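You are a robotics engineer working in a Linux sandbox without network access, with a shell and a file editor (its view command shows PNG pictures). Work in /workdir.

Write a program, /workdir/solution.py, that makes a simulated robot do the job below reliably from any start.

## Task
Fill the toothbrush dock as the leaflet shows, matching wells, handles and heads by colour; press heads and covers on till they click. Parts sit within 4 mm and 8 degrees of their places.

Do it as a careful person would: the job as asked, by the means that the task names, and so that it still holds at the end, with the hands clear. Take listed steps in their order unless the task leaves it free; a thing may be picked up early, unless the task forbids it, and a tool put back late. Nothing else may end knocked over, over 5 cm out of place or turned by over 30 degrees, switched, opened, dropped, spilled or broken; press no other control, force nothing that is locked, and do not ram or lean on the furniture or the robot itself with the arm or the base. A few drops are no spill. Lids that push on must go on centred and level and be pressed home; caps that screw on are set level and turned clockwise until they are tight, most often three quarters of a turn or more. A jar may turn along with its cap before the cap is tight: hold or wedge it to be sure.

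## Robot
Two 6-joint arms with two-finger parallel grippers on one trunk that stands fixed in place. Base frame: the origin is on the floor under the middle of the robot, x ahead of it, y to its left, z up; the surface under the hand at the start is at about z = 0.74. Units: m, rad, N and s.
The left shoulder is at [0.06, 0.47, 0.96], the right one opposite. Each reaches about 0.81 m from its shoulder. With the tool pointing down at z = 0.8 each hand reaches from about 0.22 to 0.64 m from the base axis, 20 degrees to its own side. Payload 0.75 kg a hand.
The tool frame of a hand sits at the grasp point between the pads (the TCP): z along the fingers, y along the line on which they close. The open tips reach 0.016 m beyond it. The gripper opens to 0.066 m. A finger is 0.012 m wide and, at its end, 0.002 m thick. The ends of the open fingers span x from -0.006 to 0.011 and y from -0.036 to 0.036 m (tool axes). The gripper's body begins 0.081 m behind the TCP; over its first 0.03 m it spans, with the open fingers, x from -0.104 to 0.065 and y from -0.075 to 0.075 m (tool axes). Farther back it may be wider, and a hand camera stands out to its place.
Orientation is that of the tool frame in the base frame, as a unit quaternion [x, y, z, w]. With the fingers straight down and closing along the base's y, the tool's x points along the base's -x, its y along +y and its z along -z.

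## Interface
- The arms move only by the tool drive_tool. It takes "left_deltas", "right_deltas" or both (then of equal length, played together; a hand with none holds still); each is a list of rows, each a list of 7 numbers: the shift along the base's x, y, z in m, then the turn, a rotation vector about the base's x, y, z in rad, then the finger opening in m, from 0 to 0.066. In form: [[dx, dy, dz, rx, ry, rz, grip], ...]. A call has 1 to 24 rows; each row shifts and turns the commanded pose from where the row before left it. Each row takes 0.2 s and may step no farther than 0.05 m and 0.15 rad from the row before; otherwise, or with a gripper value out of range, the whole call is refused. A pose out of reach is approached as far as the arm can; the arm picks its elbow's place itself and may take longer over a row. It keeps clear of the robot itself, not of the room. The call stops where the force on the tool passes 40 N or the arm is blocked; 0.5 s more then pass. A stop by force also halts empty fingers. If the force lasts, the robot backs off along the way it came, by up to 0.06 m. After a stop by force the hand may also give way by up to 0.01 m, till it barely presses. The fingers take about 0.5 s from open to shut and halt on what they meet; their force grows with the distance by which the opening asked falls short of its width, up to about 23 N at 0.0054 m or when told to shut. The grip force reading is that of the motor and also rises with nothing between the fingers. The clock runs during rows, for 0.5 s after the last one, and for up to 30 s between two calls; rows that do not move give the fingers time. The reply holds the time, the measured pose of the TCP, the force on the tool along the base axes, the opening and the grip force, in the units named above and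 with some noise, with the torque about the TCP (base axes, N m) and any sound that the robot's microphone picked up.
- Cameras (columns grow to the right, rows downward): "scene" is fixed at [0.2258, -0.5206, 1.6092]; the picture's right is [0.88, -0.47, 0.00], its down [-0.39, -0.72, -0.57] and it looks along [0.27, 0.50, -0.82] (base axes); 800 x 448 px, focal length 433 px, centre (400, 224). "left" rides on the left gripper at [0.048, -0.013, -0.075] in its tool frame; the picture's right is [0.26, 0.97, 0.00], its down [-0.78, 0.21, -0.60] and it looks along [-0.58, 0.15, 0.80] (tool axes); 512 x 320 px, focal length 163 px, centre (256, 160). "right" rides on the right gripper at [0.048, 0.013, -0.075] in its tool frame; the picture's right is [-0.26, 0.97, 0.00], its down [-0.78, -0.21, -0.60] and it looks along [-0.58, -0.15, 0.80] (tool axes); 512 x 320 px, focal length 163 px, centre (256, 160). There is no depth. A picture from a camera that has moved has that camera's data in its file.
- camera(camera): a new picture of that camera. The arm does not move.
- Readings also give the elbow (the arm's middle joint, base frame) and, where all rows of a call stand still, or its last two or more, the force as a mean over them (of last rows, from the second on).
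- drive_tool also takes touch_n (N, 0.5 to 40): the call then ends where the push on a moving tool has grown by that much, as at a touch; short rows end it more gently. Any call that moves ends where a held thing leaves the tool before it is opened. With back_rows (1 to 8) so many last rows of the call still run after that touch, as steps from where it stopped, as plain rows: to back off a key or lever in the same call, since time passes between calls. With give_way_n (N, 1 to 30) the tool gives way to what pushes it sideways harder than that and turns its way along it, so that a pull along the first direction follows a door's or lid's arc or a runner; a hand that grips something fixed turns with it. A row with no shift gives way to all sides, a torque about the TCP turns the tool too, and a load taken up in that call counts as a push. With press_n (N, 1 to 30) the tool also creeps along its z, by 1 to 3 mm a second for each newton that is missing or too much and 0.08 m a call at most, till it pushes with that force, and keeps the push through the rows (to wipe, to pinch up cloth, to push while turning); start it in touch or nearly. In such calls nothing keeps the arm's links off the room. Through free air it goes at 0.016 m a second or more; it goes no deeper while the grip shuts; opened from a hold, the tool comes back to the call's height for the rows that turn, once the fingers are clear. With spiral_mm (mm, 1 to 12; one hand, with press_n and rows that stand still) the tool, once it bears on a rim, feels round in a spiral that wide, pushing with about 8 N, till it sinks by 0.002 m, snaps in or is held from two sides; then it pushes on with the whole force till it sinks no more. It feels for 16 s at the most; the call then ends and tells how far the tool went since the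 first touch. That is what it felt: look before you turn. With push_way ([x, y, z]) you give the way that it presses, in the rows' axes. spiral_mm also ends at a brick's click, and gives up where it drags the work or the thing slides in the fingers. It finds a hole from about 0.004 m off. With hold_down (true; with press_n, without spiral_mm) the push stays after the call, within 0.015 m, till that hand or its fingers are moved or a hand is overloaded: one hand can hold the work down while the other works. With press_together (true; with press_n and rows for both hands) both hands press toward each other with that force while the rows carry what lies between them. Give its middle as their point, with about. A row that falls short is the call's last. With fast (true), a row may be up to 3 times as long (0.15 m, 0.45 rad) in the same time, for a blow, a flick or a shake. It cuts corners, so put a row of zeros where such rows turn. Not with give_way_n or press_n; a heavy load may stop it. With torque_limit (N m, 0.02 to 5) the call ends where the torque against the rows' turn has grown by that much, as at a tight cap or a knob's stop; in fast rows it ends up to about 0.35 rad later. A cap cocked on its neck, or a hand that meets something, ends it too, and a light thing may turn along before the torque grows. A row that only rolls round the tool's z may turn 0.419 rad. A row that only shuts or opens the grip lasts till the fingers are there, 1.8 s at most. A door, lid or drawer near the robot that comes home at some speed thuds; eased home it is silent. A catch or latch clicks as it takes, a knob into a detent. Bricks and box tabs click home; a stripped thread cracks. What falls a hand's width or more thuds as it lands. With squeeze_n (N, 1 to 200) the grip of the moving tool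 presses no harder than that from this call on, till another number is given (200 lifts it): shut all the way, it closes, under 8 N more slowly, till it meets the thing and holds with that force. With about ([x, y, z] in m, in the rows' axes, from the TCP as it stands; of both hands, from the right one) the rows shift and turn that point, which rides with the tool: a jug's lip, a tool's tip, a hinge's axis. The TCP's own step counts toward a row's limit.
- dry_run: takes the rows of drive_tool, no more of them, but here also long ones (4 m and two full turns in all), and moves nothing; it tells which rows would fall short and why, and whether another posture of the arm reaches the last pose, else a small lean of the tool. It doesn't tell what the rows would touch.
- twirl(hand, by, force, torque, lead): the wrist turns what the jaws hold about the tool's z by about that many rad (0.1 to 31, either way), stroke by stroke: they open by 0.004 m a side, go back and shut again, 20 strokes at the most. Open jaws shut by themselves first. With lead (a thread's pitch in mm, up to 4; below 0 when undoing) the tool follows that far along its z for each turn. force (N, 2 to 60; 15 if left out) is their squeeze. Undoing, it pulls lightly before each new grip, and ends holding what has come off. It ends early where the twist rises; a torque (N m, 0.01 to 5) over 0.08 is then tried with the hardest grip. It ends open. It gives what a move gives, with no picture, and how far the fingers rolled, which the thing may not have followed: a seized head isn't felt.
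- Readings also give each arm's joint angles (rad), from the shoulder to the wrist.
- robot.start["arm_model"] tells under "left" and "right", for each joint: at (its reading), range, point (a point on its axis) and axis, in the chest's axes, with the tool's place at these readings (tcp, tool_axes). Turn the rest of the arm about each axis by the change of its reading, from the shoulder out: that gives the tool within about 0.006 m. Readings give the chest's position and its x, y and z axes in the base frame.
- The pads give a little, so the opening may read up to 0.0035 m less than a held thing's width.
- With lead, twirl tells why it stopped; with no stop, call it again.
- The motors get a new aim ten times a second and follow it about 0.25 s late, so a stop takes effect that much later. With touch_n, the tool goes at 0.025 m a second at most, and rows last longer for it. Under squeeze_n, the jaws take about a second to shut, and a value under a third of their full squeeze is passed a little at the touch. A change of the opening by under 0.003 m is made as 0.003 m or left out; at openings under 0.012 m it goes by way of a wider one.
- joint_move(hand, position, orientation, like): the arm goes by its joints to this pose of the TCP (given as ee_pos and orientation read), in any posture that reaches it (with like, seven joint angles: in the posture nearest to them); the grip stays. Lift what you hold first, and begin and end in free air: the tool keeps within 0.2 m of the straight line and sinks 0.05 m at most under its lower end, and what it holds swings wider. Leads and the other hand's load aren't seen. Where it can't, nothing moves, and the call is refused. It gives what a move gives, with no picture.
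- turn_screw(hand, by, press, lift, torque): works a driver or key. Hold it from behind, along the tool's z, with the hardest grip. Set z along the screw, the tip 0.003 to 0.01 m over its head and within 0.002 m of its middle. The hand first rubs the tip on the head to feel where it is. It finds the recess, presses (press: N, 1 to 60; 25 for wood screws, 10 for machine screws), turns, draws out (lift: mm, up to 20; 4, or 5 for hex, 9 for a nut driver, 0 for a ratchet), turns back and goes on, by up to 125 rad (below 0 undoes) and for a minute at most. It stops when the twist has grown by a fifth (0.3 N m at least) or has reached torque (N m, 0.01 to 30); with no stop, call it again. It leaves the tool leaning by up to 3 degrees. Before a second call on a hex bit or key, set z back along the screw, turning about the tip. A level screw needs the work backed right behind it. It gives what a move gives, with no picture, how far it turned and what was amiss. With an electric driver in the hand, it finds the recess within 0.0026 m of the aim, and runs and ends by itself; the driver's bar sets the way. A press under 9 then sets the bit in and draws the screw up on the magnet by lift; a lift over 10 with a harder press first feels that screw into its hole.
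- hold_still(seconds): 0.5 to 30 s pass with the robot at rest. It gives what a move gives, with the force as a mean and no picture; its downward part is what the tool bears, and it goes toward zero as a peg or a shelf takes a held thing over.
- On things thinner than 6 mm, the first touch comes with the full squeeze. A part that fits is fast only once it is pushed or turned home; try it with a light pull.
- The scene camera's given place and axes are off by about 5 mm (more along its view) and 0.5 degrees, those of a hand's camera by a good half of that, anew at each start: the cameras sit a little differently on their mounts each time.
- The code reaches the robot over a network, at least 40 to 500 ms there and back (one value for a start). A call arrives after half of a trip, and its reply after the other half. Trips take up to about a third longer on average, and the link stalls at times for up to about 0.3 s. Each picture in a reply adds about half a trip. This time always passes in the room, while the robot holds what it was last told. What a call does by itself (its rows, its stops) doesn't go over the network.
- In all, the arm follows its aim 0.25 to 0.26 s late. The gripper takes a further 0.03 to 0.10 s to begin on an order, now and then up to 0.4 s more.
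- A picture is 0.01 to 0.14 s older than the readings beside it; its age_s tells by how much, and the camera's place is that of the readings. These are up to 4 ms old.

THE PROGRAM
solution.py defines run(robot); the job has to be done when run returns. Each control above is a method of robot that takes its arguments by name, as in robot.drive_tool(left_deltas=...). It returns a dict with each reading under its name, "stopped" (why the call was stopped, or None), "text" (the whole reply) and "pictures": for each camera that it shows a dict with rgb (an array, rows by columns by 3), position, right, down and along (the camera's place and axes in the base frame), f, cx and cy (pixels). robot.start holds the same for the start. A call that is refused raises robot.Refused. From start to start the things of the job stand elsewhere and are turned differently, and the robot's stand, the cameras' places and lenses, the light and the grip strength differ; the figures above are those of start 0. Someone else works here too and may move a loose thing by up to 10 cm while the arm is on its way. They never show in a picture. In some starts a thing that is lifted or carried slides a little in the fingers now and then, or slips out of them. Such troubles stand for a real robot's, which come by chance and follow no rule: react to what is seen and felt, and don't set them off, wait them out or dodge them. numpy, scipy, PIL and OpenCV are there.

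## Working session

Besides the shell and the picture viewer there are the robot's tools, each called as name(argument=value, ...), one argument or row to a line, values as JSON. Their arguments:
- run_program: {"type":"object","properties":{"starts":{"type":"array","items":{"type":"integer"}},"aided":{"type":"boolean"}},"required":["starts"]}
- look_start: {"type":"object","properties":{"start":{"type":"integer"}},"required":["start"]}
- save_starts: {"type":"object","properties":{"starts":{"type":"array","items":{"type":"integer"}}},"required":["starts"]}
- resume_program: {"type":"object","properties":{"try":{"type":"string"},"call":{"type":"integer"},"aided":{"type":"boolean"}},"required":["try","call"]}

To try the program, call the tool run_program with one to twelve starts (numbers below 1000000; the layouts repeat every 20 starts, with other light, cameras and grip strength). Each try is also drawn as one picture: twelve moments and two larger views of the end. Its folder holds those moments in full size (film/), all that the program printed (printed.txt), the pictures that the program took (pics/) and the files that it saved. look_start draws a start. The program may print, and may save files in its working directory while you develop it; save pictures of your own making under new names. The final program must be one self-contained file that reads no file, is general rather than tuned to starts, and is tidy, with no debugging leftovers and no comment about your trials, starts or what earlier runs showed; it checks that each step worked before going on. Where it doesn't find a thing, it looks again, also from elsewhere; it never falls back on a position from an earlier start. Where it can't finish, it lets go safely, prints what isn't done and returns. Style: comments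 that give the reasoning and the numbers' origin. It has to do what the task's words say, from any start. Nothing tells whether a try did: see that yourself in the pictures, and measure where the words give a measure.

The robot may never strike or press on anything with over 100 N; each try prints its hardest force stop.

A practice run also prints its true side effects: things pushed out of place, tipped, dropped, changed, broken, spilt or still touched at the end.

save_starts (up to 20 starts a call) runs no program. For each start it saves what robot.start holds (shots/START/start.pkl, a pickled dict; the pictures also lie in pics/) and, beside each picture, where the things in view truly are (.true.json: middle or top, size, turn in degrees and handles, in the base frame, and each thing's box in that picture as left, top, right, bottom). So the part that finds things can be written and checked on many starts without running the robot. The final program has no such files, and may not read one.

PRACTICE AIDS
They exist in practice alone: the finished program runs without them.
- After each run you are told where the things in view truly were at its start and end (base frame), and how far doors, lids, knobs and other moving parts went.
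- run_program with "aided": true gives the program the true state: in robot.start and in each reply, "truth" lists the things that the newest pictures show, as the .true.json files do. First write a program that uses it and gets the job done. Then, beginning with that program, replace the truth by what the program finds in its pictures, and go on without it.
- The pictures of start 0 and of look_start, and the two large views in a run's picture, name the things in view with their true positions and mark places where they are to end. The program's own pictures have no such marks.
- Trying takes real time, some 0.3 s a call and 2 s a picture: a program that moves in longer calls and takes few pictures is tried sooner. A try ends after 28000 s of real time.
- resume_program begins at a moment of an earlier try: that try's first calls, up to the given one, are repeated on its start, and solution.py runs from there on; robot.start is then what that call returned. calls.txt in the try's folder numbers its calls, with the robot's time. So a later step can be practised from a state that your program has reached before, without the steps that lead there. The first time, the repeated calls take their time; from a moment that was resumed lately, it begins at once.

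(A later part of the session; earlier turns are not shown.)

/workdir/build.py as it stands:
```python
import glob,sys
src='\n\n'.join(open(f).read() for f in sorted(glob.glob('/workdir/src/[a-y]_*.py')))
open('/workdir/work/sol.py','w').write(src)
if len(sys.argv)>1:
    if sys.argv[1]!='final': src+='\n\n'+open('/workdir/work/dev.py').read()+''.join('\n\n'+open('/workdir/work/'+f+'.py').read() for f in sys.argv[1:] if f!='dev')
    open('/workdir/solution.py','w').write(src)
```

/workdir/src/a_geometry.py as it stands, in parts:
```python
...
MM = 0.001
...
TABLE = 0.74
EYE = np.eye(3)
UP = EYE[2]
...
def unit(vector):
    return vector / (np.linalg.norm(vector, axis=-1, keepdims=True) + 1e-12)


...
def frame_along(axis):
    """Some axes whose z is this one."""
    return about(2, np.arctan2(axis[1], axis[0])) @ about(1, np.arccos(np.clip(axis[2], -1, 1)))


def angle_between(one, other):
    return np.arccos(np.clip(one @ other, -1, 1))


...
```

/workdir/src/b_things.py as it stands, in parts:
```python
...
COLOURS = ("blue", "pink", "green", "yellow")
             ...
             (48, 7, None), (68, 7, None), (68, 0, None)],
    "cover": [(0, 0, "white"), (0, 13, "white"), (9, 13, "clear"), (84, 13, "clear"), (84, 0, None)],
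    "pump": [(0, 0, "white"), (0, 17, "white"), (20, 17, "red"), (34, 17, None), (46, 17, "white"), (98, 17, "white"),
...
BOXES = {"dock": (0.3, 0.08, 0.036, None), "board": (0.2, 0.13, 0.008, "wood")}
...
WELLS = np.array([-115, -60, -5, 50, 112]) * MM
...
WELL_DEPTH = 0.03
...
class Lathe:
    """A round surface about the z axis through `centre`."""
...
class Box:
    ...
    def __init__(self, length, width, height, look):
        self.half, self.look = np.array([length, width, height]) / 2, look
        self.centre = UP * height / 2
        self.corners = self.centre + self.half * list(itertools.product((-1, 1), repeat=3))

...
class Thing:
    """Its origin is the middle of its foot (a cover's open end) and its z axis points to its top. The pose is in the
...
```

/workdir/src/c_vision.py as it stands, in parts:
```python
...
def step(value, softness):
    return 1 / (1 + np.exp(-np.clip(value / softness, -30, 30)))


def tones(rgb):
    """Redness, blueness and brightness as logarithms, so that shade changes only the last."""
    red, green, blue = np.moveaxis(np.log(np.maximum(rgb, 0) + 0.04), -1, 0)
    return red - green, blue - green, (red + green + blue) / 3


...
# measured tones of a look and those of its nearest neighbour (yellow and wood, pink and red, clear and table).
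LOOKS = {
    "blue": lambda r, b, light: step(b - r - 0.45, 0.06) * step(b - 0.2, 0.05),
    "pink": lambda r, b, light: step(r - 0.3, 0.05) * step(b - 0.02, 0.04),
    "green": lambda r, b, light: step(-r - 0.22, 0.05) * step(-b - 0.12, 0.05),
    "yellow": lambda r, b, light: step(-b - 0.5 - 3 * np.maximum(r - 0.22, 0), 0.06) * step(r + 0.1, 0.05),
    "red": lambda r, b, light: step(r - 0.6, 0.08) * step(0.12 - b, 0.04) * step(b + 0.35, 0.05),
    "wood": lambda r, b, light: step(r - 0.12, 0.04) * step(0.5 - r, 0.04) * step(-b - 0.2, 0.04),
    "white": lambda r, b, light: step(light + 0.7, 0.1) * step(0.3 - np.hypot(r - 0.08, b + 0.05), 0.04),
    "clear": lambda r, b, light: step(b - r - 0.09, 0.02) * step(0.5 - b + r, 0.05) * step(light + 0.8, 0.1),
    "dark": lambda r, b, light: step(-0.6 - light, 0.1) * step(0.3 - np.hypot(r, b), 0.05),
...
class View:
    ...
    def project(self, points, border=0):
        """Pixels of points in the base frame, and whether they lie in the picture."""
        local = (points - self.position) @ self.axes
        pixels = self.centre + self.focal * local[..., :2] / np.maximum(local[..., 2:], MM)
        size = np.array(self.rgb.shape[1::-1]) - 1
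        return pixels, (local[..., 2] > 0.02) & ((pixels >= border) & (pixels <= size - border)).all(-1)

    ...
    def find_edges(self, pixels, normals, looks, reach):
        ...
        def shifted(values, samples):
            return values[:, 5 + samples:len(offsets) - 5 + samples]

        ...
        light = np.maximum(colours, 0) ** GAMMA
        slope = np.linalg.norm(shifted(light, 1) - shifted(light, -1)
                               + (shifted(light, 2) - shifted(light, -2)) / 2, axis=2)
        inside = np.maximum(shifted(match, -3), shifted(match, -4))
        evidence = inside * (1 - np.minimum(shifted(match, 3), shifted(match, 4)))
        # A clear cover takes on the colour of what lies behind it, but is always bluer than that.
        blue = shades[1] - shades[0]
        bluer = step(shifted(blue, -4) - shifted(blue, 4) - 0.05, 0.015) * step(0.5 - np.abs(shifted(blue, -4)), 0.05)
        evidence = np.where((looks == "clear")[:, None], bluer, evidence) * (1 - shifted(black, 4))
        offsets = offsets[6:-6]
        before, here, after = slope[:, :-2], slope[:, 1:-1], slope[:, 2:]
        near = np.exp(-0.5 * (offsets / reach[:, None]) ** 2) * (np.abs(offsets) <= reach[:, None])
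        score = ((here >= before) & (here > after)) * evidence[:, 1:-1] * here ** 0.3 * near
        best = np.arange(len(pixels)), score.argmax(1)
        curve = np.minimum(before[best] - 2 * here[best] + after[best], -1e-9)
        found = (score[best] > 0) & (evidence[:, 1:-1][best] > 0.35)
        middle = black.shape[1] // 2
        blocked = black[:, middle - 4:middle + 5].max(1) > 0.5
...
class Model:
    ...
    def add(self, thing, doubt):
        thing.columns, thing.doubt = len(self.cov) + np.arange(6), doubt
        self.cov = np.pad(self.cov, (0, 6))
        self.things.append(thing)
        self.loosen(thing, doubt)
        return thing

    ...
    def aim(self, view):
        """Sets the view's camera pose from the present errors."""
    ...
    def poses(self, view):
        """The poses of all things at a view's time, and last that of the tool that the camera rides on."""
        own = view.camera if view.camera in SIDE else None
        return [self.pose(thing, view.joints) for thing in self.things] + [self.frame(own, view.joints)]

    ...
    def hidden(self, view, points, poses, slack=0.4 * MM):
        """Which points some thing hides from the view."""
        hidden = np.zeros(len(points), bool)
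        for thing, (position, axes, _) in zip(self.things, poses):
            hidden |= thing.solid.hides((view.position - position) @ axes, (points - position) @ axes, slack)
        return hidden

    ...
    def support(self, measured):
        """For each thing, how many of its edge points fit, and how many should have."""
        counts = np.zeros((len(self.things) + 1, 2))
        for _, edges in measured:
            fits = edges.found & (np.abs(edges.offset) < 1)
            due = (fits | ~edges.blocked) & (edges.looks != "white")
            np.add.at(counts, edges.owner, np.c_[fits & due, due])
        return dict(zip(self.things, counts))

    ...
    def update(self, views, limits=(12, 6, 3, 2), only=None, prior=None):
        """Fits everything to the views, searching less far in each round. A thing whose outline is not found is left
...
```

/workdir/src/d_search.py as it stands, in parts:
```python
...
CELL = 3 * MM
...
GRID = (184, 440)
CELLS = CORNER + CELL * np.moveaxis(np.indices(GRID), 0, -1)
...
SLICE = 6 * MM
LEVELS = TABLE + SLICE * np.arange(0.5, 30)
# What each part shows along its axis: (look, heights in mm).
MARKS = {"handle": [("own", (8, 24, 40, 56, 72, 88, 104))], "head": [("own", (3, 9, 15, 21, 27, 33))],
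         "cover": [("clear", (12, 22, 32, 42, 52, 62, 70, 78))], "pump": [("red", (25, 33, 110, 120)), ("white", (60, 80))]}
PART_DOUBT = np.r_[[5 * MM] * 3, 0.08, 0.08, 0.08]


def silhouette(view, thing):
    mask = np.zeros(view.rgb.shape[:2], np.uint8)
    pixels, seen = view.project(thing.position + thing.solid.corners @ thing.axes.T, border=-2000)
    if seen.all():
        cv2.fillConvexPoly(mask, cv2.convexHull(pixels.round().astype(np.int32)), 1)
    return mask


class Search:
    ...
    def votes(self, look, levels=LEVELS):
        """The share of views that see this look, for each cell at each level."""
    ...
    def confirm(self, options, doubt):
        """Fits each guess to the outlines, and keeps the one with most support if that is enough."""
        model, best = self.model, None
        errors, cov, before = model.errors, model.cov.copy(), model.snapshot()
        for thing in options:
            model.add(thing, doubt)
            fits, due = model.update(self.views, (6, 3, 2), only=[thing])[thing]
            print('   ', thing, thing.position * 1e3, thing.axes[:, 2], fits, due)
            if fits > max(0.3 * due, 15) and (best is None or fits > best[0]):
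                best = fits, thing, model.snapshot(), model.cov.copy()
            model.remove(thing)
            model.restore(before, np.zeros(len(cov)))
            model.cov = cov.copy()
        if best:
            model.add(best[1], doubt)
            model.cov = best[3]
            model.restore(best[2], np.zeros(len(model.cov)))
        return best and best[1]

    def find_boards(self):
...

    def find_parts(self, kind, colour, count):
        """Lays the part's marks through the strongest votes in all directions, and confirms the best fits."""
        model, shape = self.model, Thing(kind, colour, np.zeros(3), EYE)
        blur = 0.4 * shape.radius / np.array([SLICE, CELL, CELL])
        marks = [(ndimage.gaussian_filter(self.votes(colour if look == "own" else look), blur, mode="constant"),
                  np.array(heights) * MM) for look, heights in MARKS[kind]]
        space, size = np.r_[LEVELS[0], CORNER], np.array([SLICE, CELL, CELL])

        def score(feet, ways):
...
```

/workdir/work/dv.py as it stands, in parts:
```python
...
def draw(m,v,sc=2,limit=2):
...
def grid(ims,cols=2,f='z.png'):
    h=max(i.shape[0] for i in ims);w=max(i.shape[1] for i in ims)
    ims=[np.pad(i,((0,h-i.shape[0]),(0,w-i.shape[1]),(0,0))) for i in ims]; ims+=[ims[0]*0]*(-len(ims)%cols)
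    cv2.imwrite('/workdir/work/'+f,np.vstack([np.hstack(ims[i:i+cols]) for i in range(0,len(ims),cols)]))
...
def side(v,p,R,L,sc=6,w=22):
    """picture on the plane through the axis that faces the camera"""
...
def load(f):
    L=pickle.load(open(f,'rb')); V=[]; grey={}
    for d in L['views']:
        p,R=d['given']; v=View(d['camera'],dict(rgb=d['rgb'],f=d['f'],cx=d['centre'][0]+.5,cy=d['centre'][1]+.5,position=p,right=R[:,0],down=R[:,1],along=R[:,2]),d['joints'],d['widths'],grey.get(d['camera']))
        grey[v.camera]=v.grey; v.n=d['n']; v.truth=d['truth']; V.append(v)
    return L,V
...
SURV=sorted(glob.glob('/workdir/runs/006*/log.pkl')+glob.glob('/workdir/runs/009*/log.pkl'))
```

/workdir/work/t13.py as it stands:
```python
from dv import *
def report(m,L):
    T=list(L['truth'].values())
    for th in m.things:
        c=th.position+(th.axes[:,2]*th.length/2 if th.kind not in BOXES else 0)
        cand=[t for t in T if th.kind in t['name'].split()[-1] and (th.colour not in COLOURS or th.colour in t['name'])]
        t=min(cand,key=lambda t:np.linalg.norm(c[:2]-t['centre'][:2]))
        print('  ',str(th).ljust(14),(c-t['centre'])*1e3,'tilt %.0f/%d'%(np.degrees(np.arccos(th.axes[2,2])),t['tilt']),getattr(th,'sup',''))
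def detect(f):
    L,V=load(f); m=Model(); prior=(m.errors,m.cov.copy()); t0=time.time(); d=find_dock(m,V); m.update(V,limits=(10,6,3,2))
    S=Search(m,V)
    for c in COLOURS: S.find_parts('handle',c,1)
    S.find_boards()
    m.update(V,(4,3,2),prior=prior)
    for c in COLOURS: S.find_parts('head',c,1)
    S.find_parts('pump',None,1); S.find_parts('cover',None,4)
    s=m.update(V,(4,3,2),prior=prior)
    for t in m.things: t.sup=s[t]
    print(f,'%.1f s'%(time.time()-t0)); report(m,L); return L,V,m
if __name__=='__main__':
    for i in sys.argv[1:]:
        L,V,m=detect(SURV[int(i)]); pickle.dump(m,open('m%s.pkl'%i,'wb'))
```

```bash
cd /workdir/work && cat t6.py | head -30; python3 t13.py 2 2>&1 | tail -32
```

```text
from dv import *
D={}
for f in ['mv1.pkl','mv14.pkl']:
    m,V=pickle.load(open(f,'rb'))
    for th in m.things:
        n=Thing(th.kind,th.colour,th.position,th.axes); th.solid,th.surfaces=n.solid,n.surfaces
        if th.kind in PROFILES: m.loosen(th,[.3*MM,.3*MM,0,0,0,0])
    m.update(V[1:55],limits=(3,2))
    for v in V[1:55]:
        e=m.measure(v,m.cov+np.eye(len(m.cov))*1e-6,3,None)
        if e is None: continue
        e=e.only(e.found&(e.owner>=0)); P=m.poses(v)
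        for o in np.unique(e.owner):
            th=m.things[o]
            if th.kind not in('handle','head'): continue
            k=e.only(e.owner==o); X=P[o][0]+k.local@P[o][1].T; g=v.gradient(X,k.normals)@P[o][1]; loc=k.local
            r=np.hypot(*loc[:,:2].T); gr=(g[:,:2]*loc[:,:2]).sum(1)/r*MM
            for i in range(len(X)):
                if np.abs(th.solid.z-loc[i,2]).min()>1e-6 and gr[i]>.8: D.setdefault(th.kind,[]).append((loc[i,2]/MM,np.degrees(np.arctan2(loc[i,1],loc[i,0]))%360,r[i]/MM+k.offset[i]/gr[i]))
for k,zs in(('handle',[0,15,30,45,60,75,90,105,112,121]),('head',[0,10,20,26,32,40])):
    a=np.array(D[k]); print(k,'az',np.arange(0,360,30))
    for z0,z1 in zip(zs,zs[1:]):
        b=a[(a[:,0]>z0)&(a[:,0]<z1)]; print('%5.1f'%b[:,0].mean(),np.array([np.median(c) if len(c:=b[np.abs((b[:,1]-t+180)%360-180)<15,2])>3 else np.nan for t in range(0,360,30)]))
pump strength 0.58 [482.95 436.2  741.36] [ 0.06 -0.04  1.  ]
    pump [488.95 430.48 747.62] [0. 0. 1.] 328.0 416.0
cover strength 0.53 [ 504.22 -354.41  759.05] [ 0.74 -0.66 -0.13]
    cover [ 500.52 -351.08  752.6 ] [ 0.75 -0.66 -0.01] 427.0 571.0
    cover [ 570.86 -412.61  752.33] [-0.76  0.65 -0.  ] 383.0 585.0
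cover strength 0.53 [ 410.44 -127.08  755.36] [ 0.55 -0.84 -0.01]
    cover [ 407.1  -124.83  752.82] [ 0.57 -0.82 -0.01] 378.0 497.0
    cover [ 460.63 -202.75  752.44] [-0.57  0.82  0.  ] 365.0 526.0
cover strength 0.52 [ 504.96 -184.01  743.22] [-0.1   0.06  0.99]
    cover [ 504.96 -184.01  743.22] [-0.1   0.06  0.99] 82.0 536.0
cover strength 0.49 [ 466.96 -308.34  770.45] [ 0.1  -0.96 -0.28]
    cover [ 466.71 -301.91  754.54] [ 0.11 -0.99 -0.04] 383.0 522.0
    cover [ 476.61 -395.4   743.89] [-0.07  0.95  0.31] 206.0 430.0
cover strength 0.49 [ 422.85 -200.49  767.31] [ 0.18 -0.95 -0.24]
    cover [ 420.33 -195.07  754.62] [ 0.22 -0.97 -0.04] 316.0 435.0
    cover [ 439.57 -288.86  745.65] [-0.19  0.98  0.1 ] 227.0 389.0
/workdir/runs/009_start22/log.pkl 23.9 s
   dock           [  0.78   1.22 -18.  ] tilt 0/0 [1329. 1692.]
   blue handle    [ 0.1   1.23 -0.17] tilt 0/0 [308. 716.]
   pink handle    [-0.96  1.15  0.2 ] tilt 0/0 [528. 656.]
   green handle   [-0.29  1.48  0.42] tilt 0/0 [727. 970.]
   yellow handle  [-0.66  1.02  0.32] tilt 0/0 [ 872. 1075.]
   board          [ 1.04 -0.32 -9.  ] tilt 0/0 [459. 513.]
   board          [-0.67  0.82 -4.  ] tilt 0/0 [307. 353.]
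   pink head      [ 75.09 439.52 -21.69] tilt 115/0 [61. 89.]
   green head     [ 1.64 -1.45  0.51] tilt 3/0 [286. 482.]
   yellow head    [0.44 2.18 0.27] tilt 4/0 [183. 344.]
   pump           [-0.79  1.06 -0.55] tilt 0/0 [326. 416.]
   cover          [ 0.92  0.7  -0.52] tilt 90/90 [430. 572.]
   cover          [ 0.5   1.03 -0.55] tilt 91/90 [377. 493.]
   cover          [ 1.06  1.69 -0.43] tilt 91/90 [392. 535.]
   cover          [ 1.04  1.39 -1.07] tilt 91/90 [302. 432.]
```

```bash
cd /workdir/work && cat > t14.py <<'E'
from dv import *
L,V=load(SURV[2]); m=pickle.load(open('m2.pkl','rb'))
ims=[]
for th in [t for t in m.things if t.kind=='cover']:
    c=th.position+th.axes[:,2]*.042; cand=[]
    for v in V:
        m.aim(v); P=th.position+np.outer([0,.042,.084],th.axes[:,2]); px,seen=v.project(P,10)
        if seen.all() and v.image[tuple(px.astype(int).T[::-1])].min()>.4: cand.append((np.linalg.norm(px[0]-px[2])*(1-(unit(v.position-c)@th.axes[:,2])**2),id(v),v))
    for _,_,v in sorted(cand)[::-1][:2]: ims.append(side(v,th.position,th.axes,.084,sc=5,w=19))
grid(ims,8)
E
python3 t14.py
```

```text
(no output)
```

View /workdir/work/z.png

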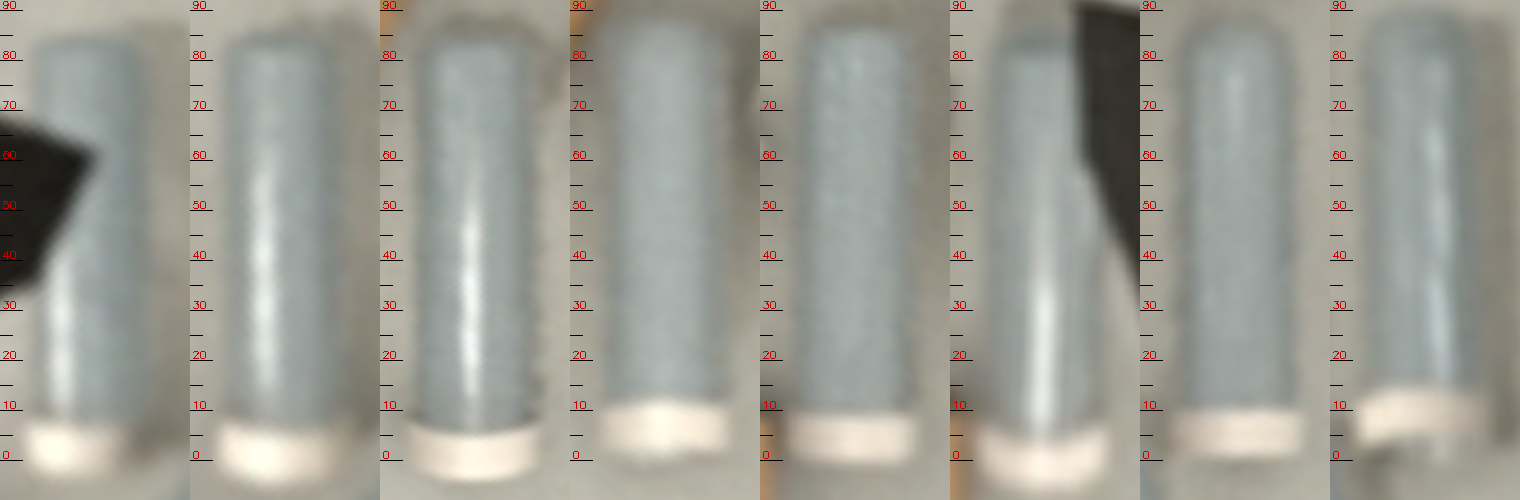

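```bash
cd /workdir && python3 - <<'E'
b=open('src/b_things.py').read()
b=b.replace('''    "cover": [(0, 0, "white"), (0, 13, "white"), (9, 13, "clear"), (84, 13, "clear"), (84, 0, None)],''','''    "cover": [(0, 0, "white"), (0, 13, "white"), (9, 13, "white"), (9, 12.4, "clear"), (82, 11.3, "clear"),
              (84, 9.5, "clear"), (84, 0, None)],''')
open('src/b_things.py','w').write(b)
c=open('src/c_vision.py').read()
c=c.replace('''        evidence = np.where((looks == "clear")[:, None], bluer, evidence) * (1 - shifted(black, 4))
''','''        # White is told from the table's grey only where it is the brighter.
        brighter = inside * step(shifted(shades[2], -3) - shifted(shades[2], 4) - 0.12, 0.03)
        evidence = np.where((looks == "white")[:, None], np.maximum(evidence, brighter), evidence)
        evidence = np.where((looks == "clear")[:, None], bluer, evidence) * (1 - shifted(black, 4))
''')
c=c.replace('''"clear": lambda r, b, light: step(b - r - 0.09, 0.02)''','''"bright": lambda r, b, light: step(light - 0.05, 0.07) * step(0.3 - np.hypot(r - 0.08, b + 0.05), 0.04),
    "clear": lambda r, b, light: step(b - r - 0.06, 0.02)''')
c=c.replace('''            due = (fits | ~edges.blocked) & (edges.looks != "white")
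            np.add.at(counts, edges.owner, np.c_[fits & due, due])''','''            np.add.at(counts, edges.owner, np.c_[fits, fits | ~edges.blocked & (edges.looks != "white")])''')
open('src/c_vision.py','w').write(c)
d=open('src/d_search.py').read()
i=d.index('    def find_parts(')
d=d[:i]+'''    def guess(self, shape, marks):
        """Lays a part's marks through the strongest votes in all directions, then improves the best ones at random.
        Gives the strength, foot and direction of the best."""
        def score(feet, ways):
            values = [ndimage.map_coordinates(grid, cell_of(feet[:, None] + heights[:, None] * ways[:, None]).T, order=1)
                      for grid, heights in marks]
            lowest = np.minimum(feet[:, 2], feet[:, 2] + shape.length * ways[:, 2])
            sunk = np.maximum(TABLE + shape.radius * np.hypot(*ways[:, :2].T) - lowest - 4 * MM, 0)
            return np.sqrt(np.concatenate(values)).mean(0) ** 2 + 0.05 * (ways[:, 2] > 0.99) - 20 * sunk

        grid, heights = marks[0]
        seeds = np.nonzero(grid == ndimage.maximum_filter(grid, (3, 5, 5)))
        seeds = SPACE[seeds][np.argsort(-grid[seeds])[:16]]
        ways = unit(np.vstack([UP, self.rng.normal(size=(400, 3)) * [1, 1, 0.4]]))
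        feet = (seeds[:, None, None] - heights[:, None, None] * ways).reshape(-1, 3)
        ways = np.tile(ways, (len(seeds) * len(heights), 1))
        for spread in np.array([4, 3, 2, 2, 1, 0]) * MM:
            best = np.argsort(-score(feet, ways))[:10].repeat(60)
            tops = feet[best] + shape.length * ways[best] + self.rng.normal(size=(600, 3)) * spread
            feet = feet[best] + self.rng.normal(size=(600, 3)) * spread
            ways = unit(tops - feet)
        return score(feet[:1], ways[:1])[0], feet[0], ways[0]

    def find_part(self, kind, colour):
        shape = Thing(kind, colour, np.zeros(3), EYE)
        blur = 0.4 * shape.radius / np.array([SLICE, CELL, CELL])
        marks = [(ndimage.gaussian_filter(self.votes(colour if look == "own" else look), blur, mode="constant"),
                  np.array(heights) * MM) for look, heights in MARKS[kind]]
        grid, heights = marks[0]
        for _ in range(3):
            strength, foot, way = self.guess(shape, marks)
            print(shape, 'strength %.2f' % strength, foot * 1e3, way)
            if strength < 0.2:
                break
            options = [Thing(kind, colour, foot, frame_along(way))]
            if way[2] < 0.9 and kind != "pump":
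                options.append(Thing(kind, colour, foot + (heights[0] + heights[-1]) * way, frame_along(-way)))
            found = self.confirm(options, PART_DOUBT)
            if found:
                return found
            along = np.clip((SPACE - foot) @ way, 0, shape.length)
            grid *= np.linalg.norm(SPACE - foot - along[..., None] * way, axis=3) > shape.radius
        return None
'''
d=d.replace('''# What each part shows''','''SPACE = np.float32([np.dstack([CELLS, np.full(GRID, height)]) for height in LEVELS])
# What each part shows''')
d=d.replace('''"cover": [("clear", (12, 22, 32, 42, 52, 62, 70, 78))], "pump"''','''"cover": [("clear", (14, 23, 32, 41, 50, 59, 69, 79)), ("bright", (4,))],
         "pump"''')
d=d.replace('''def silhouette(''','''def cell_of(points):
    return np.roll((points - SPACE[0, 0, 0]) / [CELL, CELL, SLICE], 1, -1)


def silhouette(''')
open('src/d_search.py','w').write(d)
E
python3 build.py; cd work; python3 - <<'E'
s=open('t13.py').read()
s=s.replace("S.find_parts('handle',c,1)","S.find_part('handle',c)").replace("""    for c in COLOURS: S.find_parts('head',c,1)
    S.find_parts('pump',None,1); S.find_parts('cover',None,4)""","""    S.find_part('pump',None)
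    for c in COLOURS: S.find_part('head',c)
    for c in COLOURS: S.find_part('cover',None)""").replace("np.arccos(th.axes[2,2])","angle_between(th.axes[:,2],UP)")
s=s.replace("""    for th in m.things:
        c=""","""    g=None
    for th in m.things:
        c=""").replace("""        print('  ',str(th).ljust(14),(c-t['centre'])*1e3,""","""        e=(c-t['centre'])*1e3
        if g is None: g=e*[1,1,0]; print('gauge',g)
        if th.kind in BOXES: e[2]=0
        e=e-g
        if np.abs(e).max()>3 or th.sup[0]<.55*th.sup[1] or abs(np.degrees(angle_between(th.axes[:,2],UP))-t['tilt'])>3.5: print('  ',str(th).ljust(14),e,""").replace("print(f,'%.1f s'%(time.time()-t0))","print(f,'%.1f s'%(time.time()-t0),len(m.things))")
open('t13.py','w').write(s)
E
export OMP_NUM_THREADS=1 OPENBLAS_NUM_THREADS=1; (python3 t13.py 0 1 2 3 > o1.txt 2>&1 & python3 t13.py 4 5 6 7 > o2.txt 2>&1; wait); cat o1.txt o2.txt | grep -E "^(/work|gauge|   [a-z])"
```

```text
/workdir/runs/006_start0/log.pkl 22.5 s 16
gauge [-5.43  1.56 -0.  ]
   blue head      [ 0.76 -2.98  0.09] tilt 5/0 [115. 266.]
   yellow head    [ 0.23 -2.55 -0.3 ] tilt 2/0 [177. 327.]
/workdir/runs/006_start3/log.pkl 23.0 s 16
gauge [ 2.36  2.51 -0.  ]
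   blue handle    [ 0.34  0.16 -0.34] tilt 1/0 [434. 938.]
   blue head      [-0.27 -0.83  0.08] tilt 0/0 [213. 418.]
   pink head      [ 0.4  -2.44  2.73] tilt 6/0 [262. 372.]
/workdir/runs/009_start22/log.pkl 26.2 s 15
gauge [ 0.74  2.22 -0.  ]
   blue handle    [-0.78  0.04 -0.12] tilt 0/0 [442. 855.]
   pink head      [ 74.41 437.48 -22.99] tilt 118/0 [60. 88.]
   yellow head    [-0.31  1.5   0.34] tilt 4/0 [180. 339.]
/workdir/runs/009_start24/log.pkl 25.4 s 16
gauge [ 9.01 -1.57 -0.  ]
   blue handle    [ 3.25 -0.13  0.1 ] tilt 0/0 [493. 883.]
   pink handle    [ 3.56 -0.9   0.25] tilt 0/0 [618. 754.]
   board          [-4.08 -1.03  0.  ] tilt 0/0 [402. 454.]
   pump           [ 9.34 19.66 -1.01] tilt 81/90 [291. 506.]
   blue head      [-2.99 -1.66  1.07] tilt 3/0 [126. 290.]
   pink head      [-3.9  -2.13 -0.1 ] tilt 3/0 [194. 331.]
   yellow head    [-2.87 -4.8   0.38] tilt 9/0 [176. 258.]
   cover          [-3.95 -1.52 -0.55] tilt 1/0 [567. 614.]
   cover          [-4.27 -0.08 -0.07] tilt 89/90 [496. 608.]
   cover          [-7.94  4.55  1.82] tilt 96/84 [412. 556.]
/workdir/runs/009_start25/log.pkl 21.8 s 16
gauge [ 4.39  2.46 -0.  ]
   blue head      [ 3.2  -2.13  0.28] tilt 2/0 [214. 337.]
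   pink head      [ 3.9  -2.68  0.49] tilt 2/0 [301. 417.]
   yellow head    [ 3.46 -2.35  0.57] tilt 4/0 [291. 476.]
   cover          [ 3.57 -1.41  0.19] tilt 96/97 [573. 668.]
   cover          [ 3.3  -1.24 -0.47] tilt 85/84 [403. 455.]
   cover          [ 3.82 -0.61  0.34] tilt 89/90 [507. 587.]
/workdir/runs/009_start26/log.pkl 24.3 s 15
gauge [ 3.57 -5.15 -0.  ]
   blue handle    [ 1.46 -0.    0.34] tilt 0/0 [393. 908.]
   pink head      [ 0.92 -3.12  6.57] tilt 9/0 [211. 380.]
   green head     [-0.77 -0.61 -0.07] tilt 0/0 [227. 419.]
   yellow head    [-0.63 -2.11 -0.02] tilt 3/0 [187. 367.]
/workdir/runs/009_start27/log.pkl 23.5 s 16
gauge [ 4.8  -2.41 -0.  ]
   blue handle    [1.67 0.92 0.12] tilt 0/0 [380. 764.]
   blue head      [-1.13 -0.06  0.17] tilt 0/0 [124. 239.]
/workdir/runs/009_start28/log.pkl 25.1 s 16
gauge [ 1.05  0.01 -0.  ]
   pump           [-17.32  -3.37  -0.22] tilt 89/90 [ 538. 1001.]
   blue head      [ 0.52 -2.13  0.62] tilt 5/0 [158. 274.]
```

```bash
cd /workdir/work && grep -A3 -E "^(pink|blue) head" o1.txt | sed -n 17,32p; cat > t15.py <<'E'
from dv import *
def crops(i,pts,n=4,half=.075):
    L,V=load(SURV[i]); m=pickle.load(open('m%d.pkl'%i,'rb')); out=[]
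    for c in pts:
        if isinstance(c,str):
            th=[t for t in m.things if str(t)==c][0]; c=th.position+th.axes[:,2]*th.length/2
        c=np.array(c); cand=[]
        for v in V:
            m.aim(v); px,seen=v.project(c,25)
            if seen and v.image[int(px[1]),int(px[0])].max()>.22: cand.append((np.linalg.norm(c-v.position)/v.focal,id(v),v,px))
        for d,_,v,px in sorted(cand)[:n]:
            im=draw(m,v,4); h=int(half/d*4); x,y=(px*4).astype(int); im=np.pad(im,((h,h),(h,h),(0,0)))[y:y+2*h,x:x+2*h]; out.append(cv2.resize(im,(300,300),interpolation=cv2.INTER_AREA))
    return out
if __name__=='__main__': grid(crops(2,[(.5,-.182,.78),'pink head'])+crops(3,['pump'])+crops(7,['pump']),4)
E
python3 t15.py
```

```text
    blue head [594.99 154.45 769.11] [ 0.6  -0.5  -0.63] 0.0 14.0
blue head strength 0.51 [640.54 173.7  746.53] [-0.69  0.37  0.62]
    blue head [640.54 173.7  746.53] [-0.69  0.37  0.62] 0.0 22.0
    blue head [615.69 186.98 768.94] [ 0.69 -0.37 -0.62] 0.0 1.0
blue head strength 0.48 [603.93 146.75 748.98] [0.36 0.93 0.  ]
    blue head [603.93 146.75 748.98] [0.36 0.93 0.  ] 0.0 0.0
    blue head [617.04 180.28 748.98] [-0.36 -0.93 -0.  ] 0.0 0.0
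pink head strength 0.59 [584.14 157.53 747.29] [-0.59  0.5   0.63]
    pink head [584.14 157.53 747.29] [-0.59  0.5   0.63] 0.0 0.0
    pink head [560.81 174.03 775.05] [ 0.7  -0.47 -0.54] 56.0 80.0
green head strength 0.63 [ 495.64 -130.41  746.32] [-0.02  0.07  1.  ]
--
blue head strength 0.44 [ 494.97 -192.89  745.99] [-0.02  0.06  1.  ]
    blue head [ 493.77 -189.04  749.73] [ 0.02 -0.05  1.  ] 114.0 371.0
pink head strength 0.62 [ 492.01 -294.41  746.27] [0.01 0.01 1.  ]
    pink head [ 493.02 -293.64  745.62] [ 0.04 -0.09  0.99] 160.0 337.0
```

View /workdir/work/z.png

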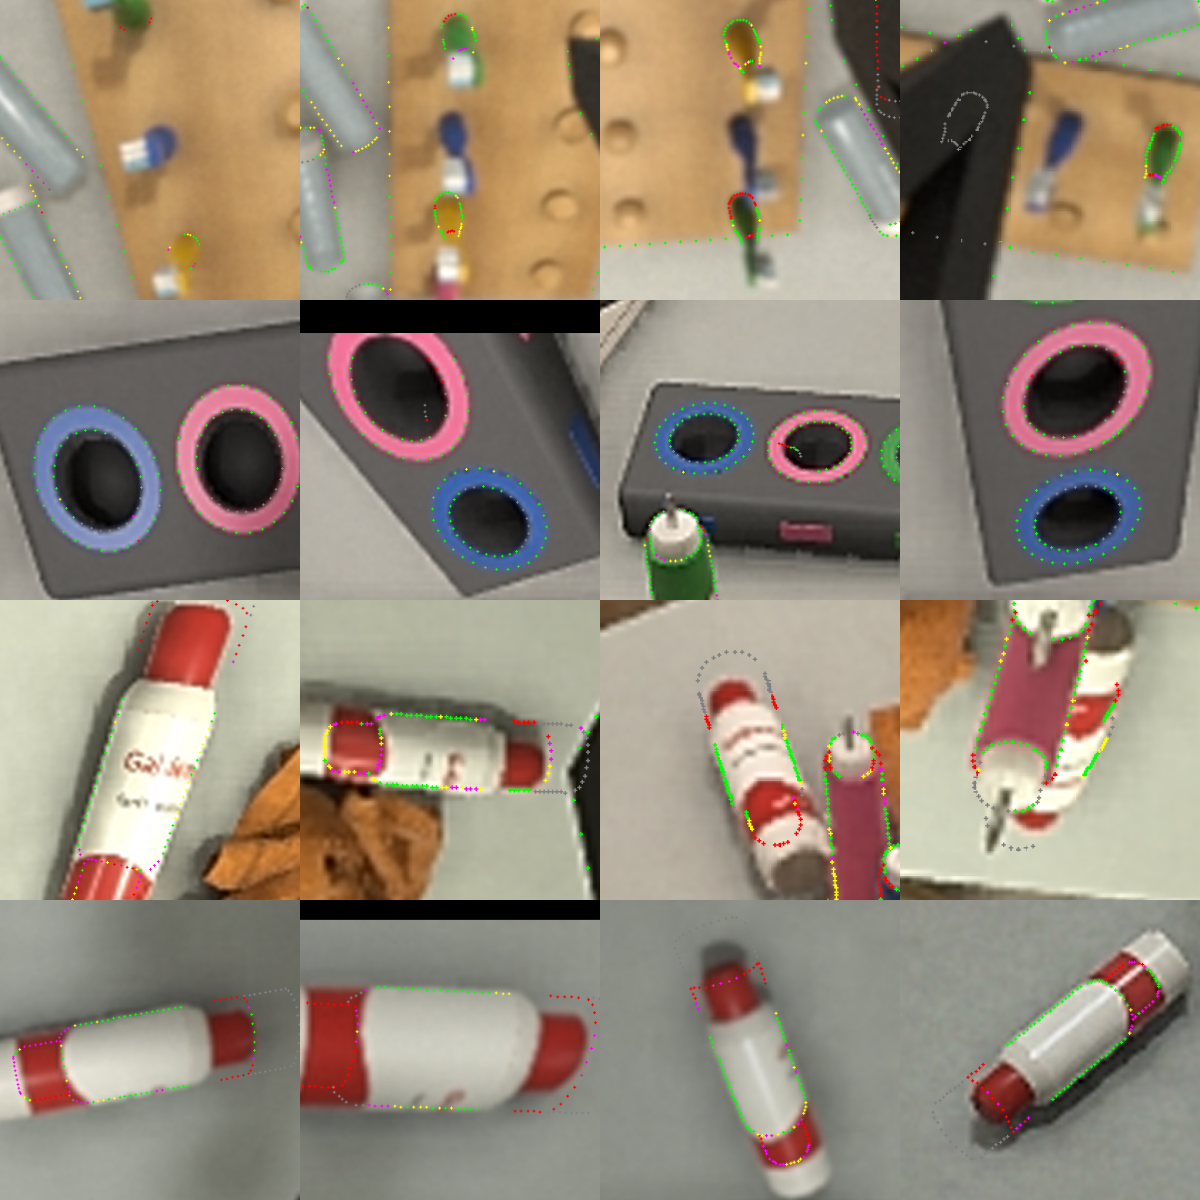

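```bash
cd /workdir/work && cat > t16.py <<'E'
from dv import *
D={}
for i,f in enumerate(SURV):
    L,V=load(f); m=pickle.load(open('m%d.pkl'%i,'rb'))
    print([V[k].grey.round().astype(int).tolist() for k in (0,3,13)])
    for v in V:
        m.aim(v); P=m.poses(v)
        for th in m.things:
            if th.sup[0]<100 or th.kind=='board': continue
            if th.kind=='dock':
                pts=[(('ring',c),np.array([x,0,.036])+.02*Lathe.CIRCLE[::4]) for x,c in zip(WELLS,th.colour)]+[(('dock',''),np.array([[x,y,.036] for x in(-.14,.08,.14) for y in(-.03,.03)]))]
            else:
                if th.kind=='pump' and th.axes[2,2]<.2: continue
                eye=(v.position-th.position)@th.axes; a=np.arctan2(eye[1],eye[0])
                if np.hypot(*eye[:2])<.5*np.linalg.norm(eye): continue
                def ring(zs): return np.array([[r*np.cos(a+d),r*np.sin(a+d),z] for z in zs for r in[np.interp(z,th.solid.z,th.solid.r)] for d in(-.7,0,.7)])
                pts={'handle':[(('handle',th.colour),ring([.01,.03,.05,.1]))],'head':[(('head',th.colour),ring([.008,.014]))],'cover':[(('cover','%d'%(th.position[2]>.757)),ring([.02,.04,.06])),(('collar',''),ring([.0045]))],'pump':[(('red',''),ring([.027,.112]))]}[th.kind]
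            for key,p in pts:
                X=th.position+p@th.axes.T; px,seen=v.project(X,2); seen&=~m.hidden(v,X,P)&(np.linalg.norm(X-v.position,axis=1)/v.focal<.0024)
                c=v.image[tuple(px[seen].round().astype(int).T[::-1])]; t=np.array(tones(c)).T
                t=t[~((t[:,2]<-1.2)&(np.hypot(t[:,0],t[:,1])<.2))]
                D.setdefault(key,[]).extend(t)
for k in sorted(D):
    a=np.array(D[k]); a=np.c_[a,a[:,1]-a[:,0]]; print(str(k).ljust(22),len(a),*[n+str(np.percentile(a[:,j],[5,25,50,75,95])) for j,n in enumerate(['r','b','L','b-r'])])
E
python3 t16.py
```

```text
[[179, 178, 174], [173, 163, 154], [166, 162, 153]]
[[145, 144, 129], [156, 157, 141], [177, 175, 161]]
[[176, 171, 159], [164, 160, 150], [204, 200, 185]]
[[175, 168, 154], [186, 188, 166], [182, 175, 162]]
[[170, 170, 162], [161, 169, 161], [182, 183, 171]]
[[210, 207, 184], [200, 195, 171], [203, 195, 173]]
[[180, 164, 148], [183, 173, 153], [164, 156, 140]]
[[144, 148, 139], [142, 145, 136], [148, 150, 142]]
('collar', '')         447 r[0.01 0.02 0.03 0.04 0.15] b[-0.11 -0.02 -0.01  0.    0.01] L[-0.36 -0.01  0.17  0.26  0.36] b-r[-0.27 -0.06 -0.04 -0.03  0.  ]
('cover', '0')         933 r[-0.08 -0.06 -0.06 -0.05 -0.02] b[0.02 0.04 0.05 0.06 0.06] L[-0.35 -0.22 -0.15 -0.08  0.04] b-r[0.05 0.09 0.11 0.12 0.13]
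('cover', '1')         383 r[-0.08 -0.06 -0.05 -0.03  0.  ] b[-0.01  0.02  0.04  0.05  0.07] L[-0.34 -0.22 -0.16 -0.09  0.07] b-r[-0.02  0.06  0.09  0.11  0.14]
('dock', '')           207 r[-0.01 -0.01  0.    0.01  0.02] b[-0.    0.02  0.03  0.03  0.05] L[-0.85 -0.57 -0.52 -0.48 -0.42] b-r[-0.01  0.01  0.03  0.03  0.05]
('handle', 'blue')     254 r[-0.35 -0.26 -0.15 -0.06  0.12] b[0.07 0.3  0.37 0.44 0.49] L[-1.3  -1.1  -1.02 -0.93 -0.81] b-r[0.   0.37 0.52 0.69 0.83]
('handle', 'green')    340 r[-0.64 -0.55 -0.48 -0.39 -0.15] b[-0.79 -0.7  -0.65 -0.58 -0.46] L[-1.33 -1.14 -1.04 -0.97 -0.87] b-r[-0.51 -0.27 -0.16 -0.06  0.02]
('handle', 'pink')     174 r[0.55 0.65 0.7  0.72 0.75] b[0.01 0.13 0.19 0.23 0.26] L[-1.   -0.76 -0.66 -0.58 -0.48] b-r[-0.62 -0.54 -0.5  -0.46 -0.41]
('handle', 'yellow')   332 r[0.22 0.24 0.26 0.29 0.33] b[-1.38 -1.26 -1.15 -1.02 -0.77] L[-1.21 -0.93 -0.82 -0.72 -0.62] b-r[-1.7  -1.55 -1.41 -1.28 -1.03]
('head', 'blue')       55 r[-0.38 -0.16 -0.09  0.04  0.22] b[-0.28  0.21  0.37  0.43  0.48] L[-1.33 -1.1  -0.99 -0.94 -0.79] b-r[-0.44  0.23  0.44  0.58  0.74]
('head', 'green')      104 r[-0.58 -0.45 -0.28 -0.08  0.03] b[-0.96 -0.85 -0.75 -0.67 -0.41] L[-1.57 -1.28 -1.14 -1.01 -0.83] b-r[-0.88 -0.64 -0.47 -0.26 -0.04]
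('head', 'pink')       104 r[0.3  0.55 0.65 0.72 0.78] b[-0.14 -0.05  0.06  0.15  0.22] L[-1.25 -1.03 -0.83 -0.63 -0.34] b-r[-0.77 -0.64 -0.57 -0.53 -0.34]
('head', 'yellow')     87 r[0.14 0.26 0.29 0.31 0.37] b[-1.59 -1.34 -1.14 -0.75 -0.22] L[-1.45 -1.1  -0.91 -0.77 -0.46] b-r[-1.91 -1.63 -1.42 -1.11 -0.37]
('red', '')            79 r[0.53 0.85 1.01 1.09 1.23] b[-0.41 -0.13 -0.09 -0.07 -0.03] L[-1.25 -1.11 -1.03 -0.79 -0.57] b-r[-1.35 -1.2  -1.11 -1.   -0.59]
('ring', 'blue')       258 r[-0.46 -0.4  -0.34 -0.28 -0.17] b[0.36 0.47 0.51 0.54 0.57] L[-0.49 -0.43 -0.39 -0.3  -0.07] b-r[0.53 0.75 0.85 0.93 1.03]
('ring', 'green')      303 r[-0.72 -0.64 -0.58 -0.47 -0.29] b[-0.62 -0.55 -0.5  -0.4  -0.28] L[-0.55 -0.46 -0.41 -0.31 -0.12] b-r[0.03 0.06 0.07 0.09 0.11]
('ring', 'pink')       274 r[0.38 0.49 0.56 0.61 0.66] b[0.19 0.23 0.26 0.28 0.31] L[-0.08 -0.02  0.01  0.05  0.12] b-r[-0.35 -0.33 -0.31 -0.26 -0.19]
('ring', 'yellow')     291 r[0.06 0.12 0.16 0.18 0.2 ] b[-1.25 -0.95 -0.8  -0.62 -0.42] L[-0.36 -0.15 -0.07 -0.    0.11] b-r[-1.44 -1.13 -0.96 -0.76 -0.52]
```

```bash
cd /workdir && python3 - <<'E'
import re
c=open('src/c_vision.py').read()
i=c.index('LOOKS = {'); j=c.index('    "wood"')
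c=c[:i]+'''LOOKS = {
    "blue": lambda r, b, light: step(b - r - 0.27, 0.05) * step(b - 0.15, 0.04),
    "pink": lambda r, b, light: step(r - 0.24, 0.04) * step(b + 0.08, 0.04) * step(0.85 - r + b, 0.06),
    "green": lambda r, b, light: step(-r - 0.15, 0.05) * step(-b - 0.15, 0.05),
    "yellow": lambda r, b, light: step(-b - 0.45 - 3 * np.maximum(r - 0.2, 0), 0.06) * step(r + 0.05, 0.05),
    "red": lambda r, b, light: step(r - b - 0.8, 0.06) * step(b + 0.35, 0.05),
'''+c[j:]
c=c.replace('step(0.5 - b + r, 0.05) * step(light + 0.8, 0.1)','step(0.27 - b + r, 0.05) * step(light + 0.8, 0.1)')
c=c.replace('}\n\n\nGAMMA','}\nGAMMA')
open('src/c_vision.py','w').write(c)
b=open('src/b_things.py').read()
b=b.replace('''self.half * list(itertools.product((-1, 1), repeat=3))''','''self.half * list(itertools.product(np.linspace(-1, 1, 11), (-1, 1), (-1, 1)))''')
open('src/b_things.py','w').write(b)
d=open('src/d_search.py').read()
d=d.replace('''    if seen.all():
        cv2.fillConvexPoly(mask, cv2.convexHull(pixels.round()''','''    if seen.any():
        cv2.fillConvexPoly(mask, cv2.convexHull(pixels[seen].round()''')
d=d.replace('''        for thing in options:
            model.add(thing, doubt)
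            fits, due = model.update(self.views, (6, 3, 2), only=[thing])[thing]''','''        points = options[0].position + options[0].solid.corners @ options[0].axes.T
        worth = [weight[tuple(pixels[seen].astype(int).T[::-1])].sum()
                 for view, weight in zip(self.views, self.weights) for pixels, seen in [view.project(points)]]
        views = [self.views[index] for index in np.argsort(worth)[-8:]]
        for thing in options:
            model.add(thing, doubt)
            fits, due = model.update(views, (6, 3, 2), only=[thing])[thing]''')
d=d.replace('''            options = [Thing(kind, colour, foot, frame_along(way))]
            if way[2] < 0.9 and kind != "pump":
                options.append(Thing(kind, colour, foot + (heights[0] + heights[-1]) * way, frame_along(-way)))
            found = self.confirm(options, PART_DOUBT)
''','''            # The votes may mistake one end for the other; the outlines decide. What is nearly upright stands.
            ends = [(foot, way), (foot + (heights[0] + heights[-1]) * way, -way)]
            if abs(way[2]) > 0.93:
                middle = foot + heights.mean() * way
                ends = [(np.r_[middle[:2], ground(self.model, middle)], UP)]
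            found = self.confirm([Thing(kind, colour, foot, frame_along(way)) for foot, way in ends],
                                 LYING_DOUBT if len(ends) > 1 else STANDING_DOUBT)
''')
d=d.replace('''PART_DOUBT = np.r_[[5 * MM] * 3, 0.08, 0.08, 0.08]
''','''LYING_DOUBT = np.r_[[5 * MM] * 3, [0.08] * 3]
STANDING_DOUBT = np.r_[5 * MM, 5 * MM, 0.7 * MM, 0.01, 0.01, 0]


def ground(model, point):
    """The height of what a part stands on at this place."""
    for thing in model.things:
        if thing.kind in BOXES and (np.abs((point - thing.position) @ thing.axes)[:2] < thing.solid.half[:2]).all():
            return TABLE + BOXES[thing.kind][2] - WELL_DEPTH * (thing.kind == "dock")
    return TABLE
''')
open('src/d_search.py','w').write(d)
s=open('work/t13.py').read()
s=s.replace("""    for c in COLOURS: S.find_part('handle',c)
    S.find_boards()
""","""    S.find_boards()
    for c in COLOURS: S.find_part('handle',c)
""")
open('work/t13.py','w').write(s)
E
python3 build.py; cd work; export OMP_NUM_THREADS=1 OPENBLAS_NUM_THREADS=1; (python3 t13.py 0 1 2 3 > o1.txt 2>&1 & python3 t13.py 4 5 6 7 > o2.txt 2>&1; wait); cat o1.txt o2.txt | grep -E "^(/work|gauge|   [a-z])"
```

```text
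/workdir/runs/006_start0/log.pkl 19.8 s 16
gauge [-6.58 -1.7  -0.  ]
   yellow head    [-0.7  -1.41 -0.01] tilt 0/0 [177. 324.]
/workdir/runs/006_start3/log.pkl 18.3 s 16
gauge [ 1.27  4.69 -0.  ]
/workdir/runs/009_start22/log.pkl 19.0 s 16
gauge [ 0.71  3.27 -0.  ]
/workdir/runs/009_start24/log.pkl 19.3 s 16
gauge [ 6.57 -1.83 -0.  ]
   board          [-4.13 -1.24  0.  ] tilt 0/0 [391. 458.]
   blue handle    [ 3.13 -0.06  0.24] tilt 0/0 [666. 892.]
   pink handle    [ 3.54 -0.97  0.36] tilt 0/0 [607. 743.]
   pump           [ 4.94  0.1  -0.03] tilt 90/90 [530. 619.]
   blue head      [-3.18 -1.13  0.58] tilt 1/0 [169. 279.]
   pink head      [-4.1  -1.28  0.04] tilt 1/0 [211. 317.]
   yellow head    [-3.74 -0.6   0.07] tilt 0/0 [166. 256.]
   cover          [-3.96 -1.58 -0.29] tilt 1/0 [576. 626.]
   cover          [-4.24 -0.29 -0.41] tilt 90/90 [508. 605.]
   cover          [-4.51 -2.59 -0.57] tilt 84/84 [479. 615.]
/workdir/runs/009_start25/log.pkl 19.2 s 16
gauge [ 3.93  4.12 -0.  ]
   blue head      [ 3.37 -1.57  0.12] tilt 0/0 [244. 344.]
   pink head      [ 4.16 -1.93 -0.09] tilt 1/0 [311. 433.]
   yellow head    [ 3.5  -1.18  0.34] tilt 0/0 [273. 470.]
   cover          [ 4.29 -1.55  0.12] tilt 96/97 [575. 671.]
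   cover          [ 4.07 -1.23 -0.48] tilt 84/84 [401. 460.]
   cover          [ 4.72 -0.66  0.21] tilt 89/90 [505. 586.]
/workdir/runs/009_start26/log.pkl 18.7 s 16
gauge [54.04 39.38 -0.  ]
   board          [-50.92 -40.45   0.  ] tilt 0/0 [359. 415.]
   board          [-51.35 -41.66   0.  ] tilt 0/0 [360. 414.]
   blue handle    [-50.42 -40.59   0.51] tilt 0/0 [582. 919.]
   pink handle    [-50.32 -40.4    0.96] tilt 0/0 [698. 801.]
   green handle   [-50.87 -40.44   0.74] tilt 0/0 [ 928. 1174.]
   yellow handle  [-50.87 -40.67   0.73] tilt 0/0 [ 951. 1150.]
   pump           [-49.97 -40.4   -0.13] tilt 90/90 [551. 696.]
   blue head      [-50.65 -41.72  -0.06] tilt 0/0 [151. 275.]
   pink head      [-50.78 -41.4   -0.04] tilt 1/0 [257. 381.]
   green head     [-50.86 -41.48   0.1 ] tilt 0/0 [259. 387.]
   yellow head    [-50.61 -41.92  -0.04] tilt 0/0 [188. 320.]
   cover          [-50.26 -42.25  -0.14] tilt 90/90 [403. 514.]
   cover          [-50.3  -42.62  -1.22] tilt 82/82 [426. 519.]
   cover          [-51.09 -40.76   0.28] tilt 99/99 [485. 618.]
   cover          [-50.08 -41.32  -0.16] tilt 90/90 [397. 470.]
/workdir/runs/009_start27/log.pkl 18.1 s 16
gauge [ 3.81 -2.25 -0.  ]
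/workdir/runs/009_start28/log.pkl 19.4 s 16
gauge [-0.2  -0.69 -0.  ]
```

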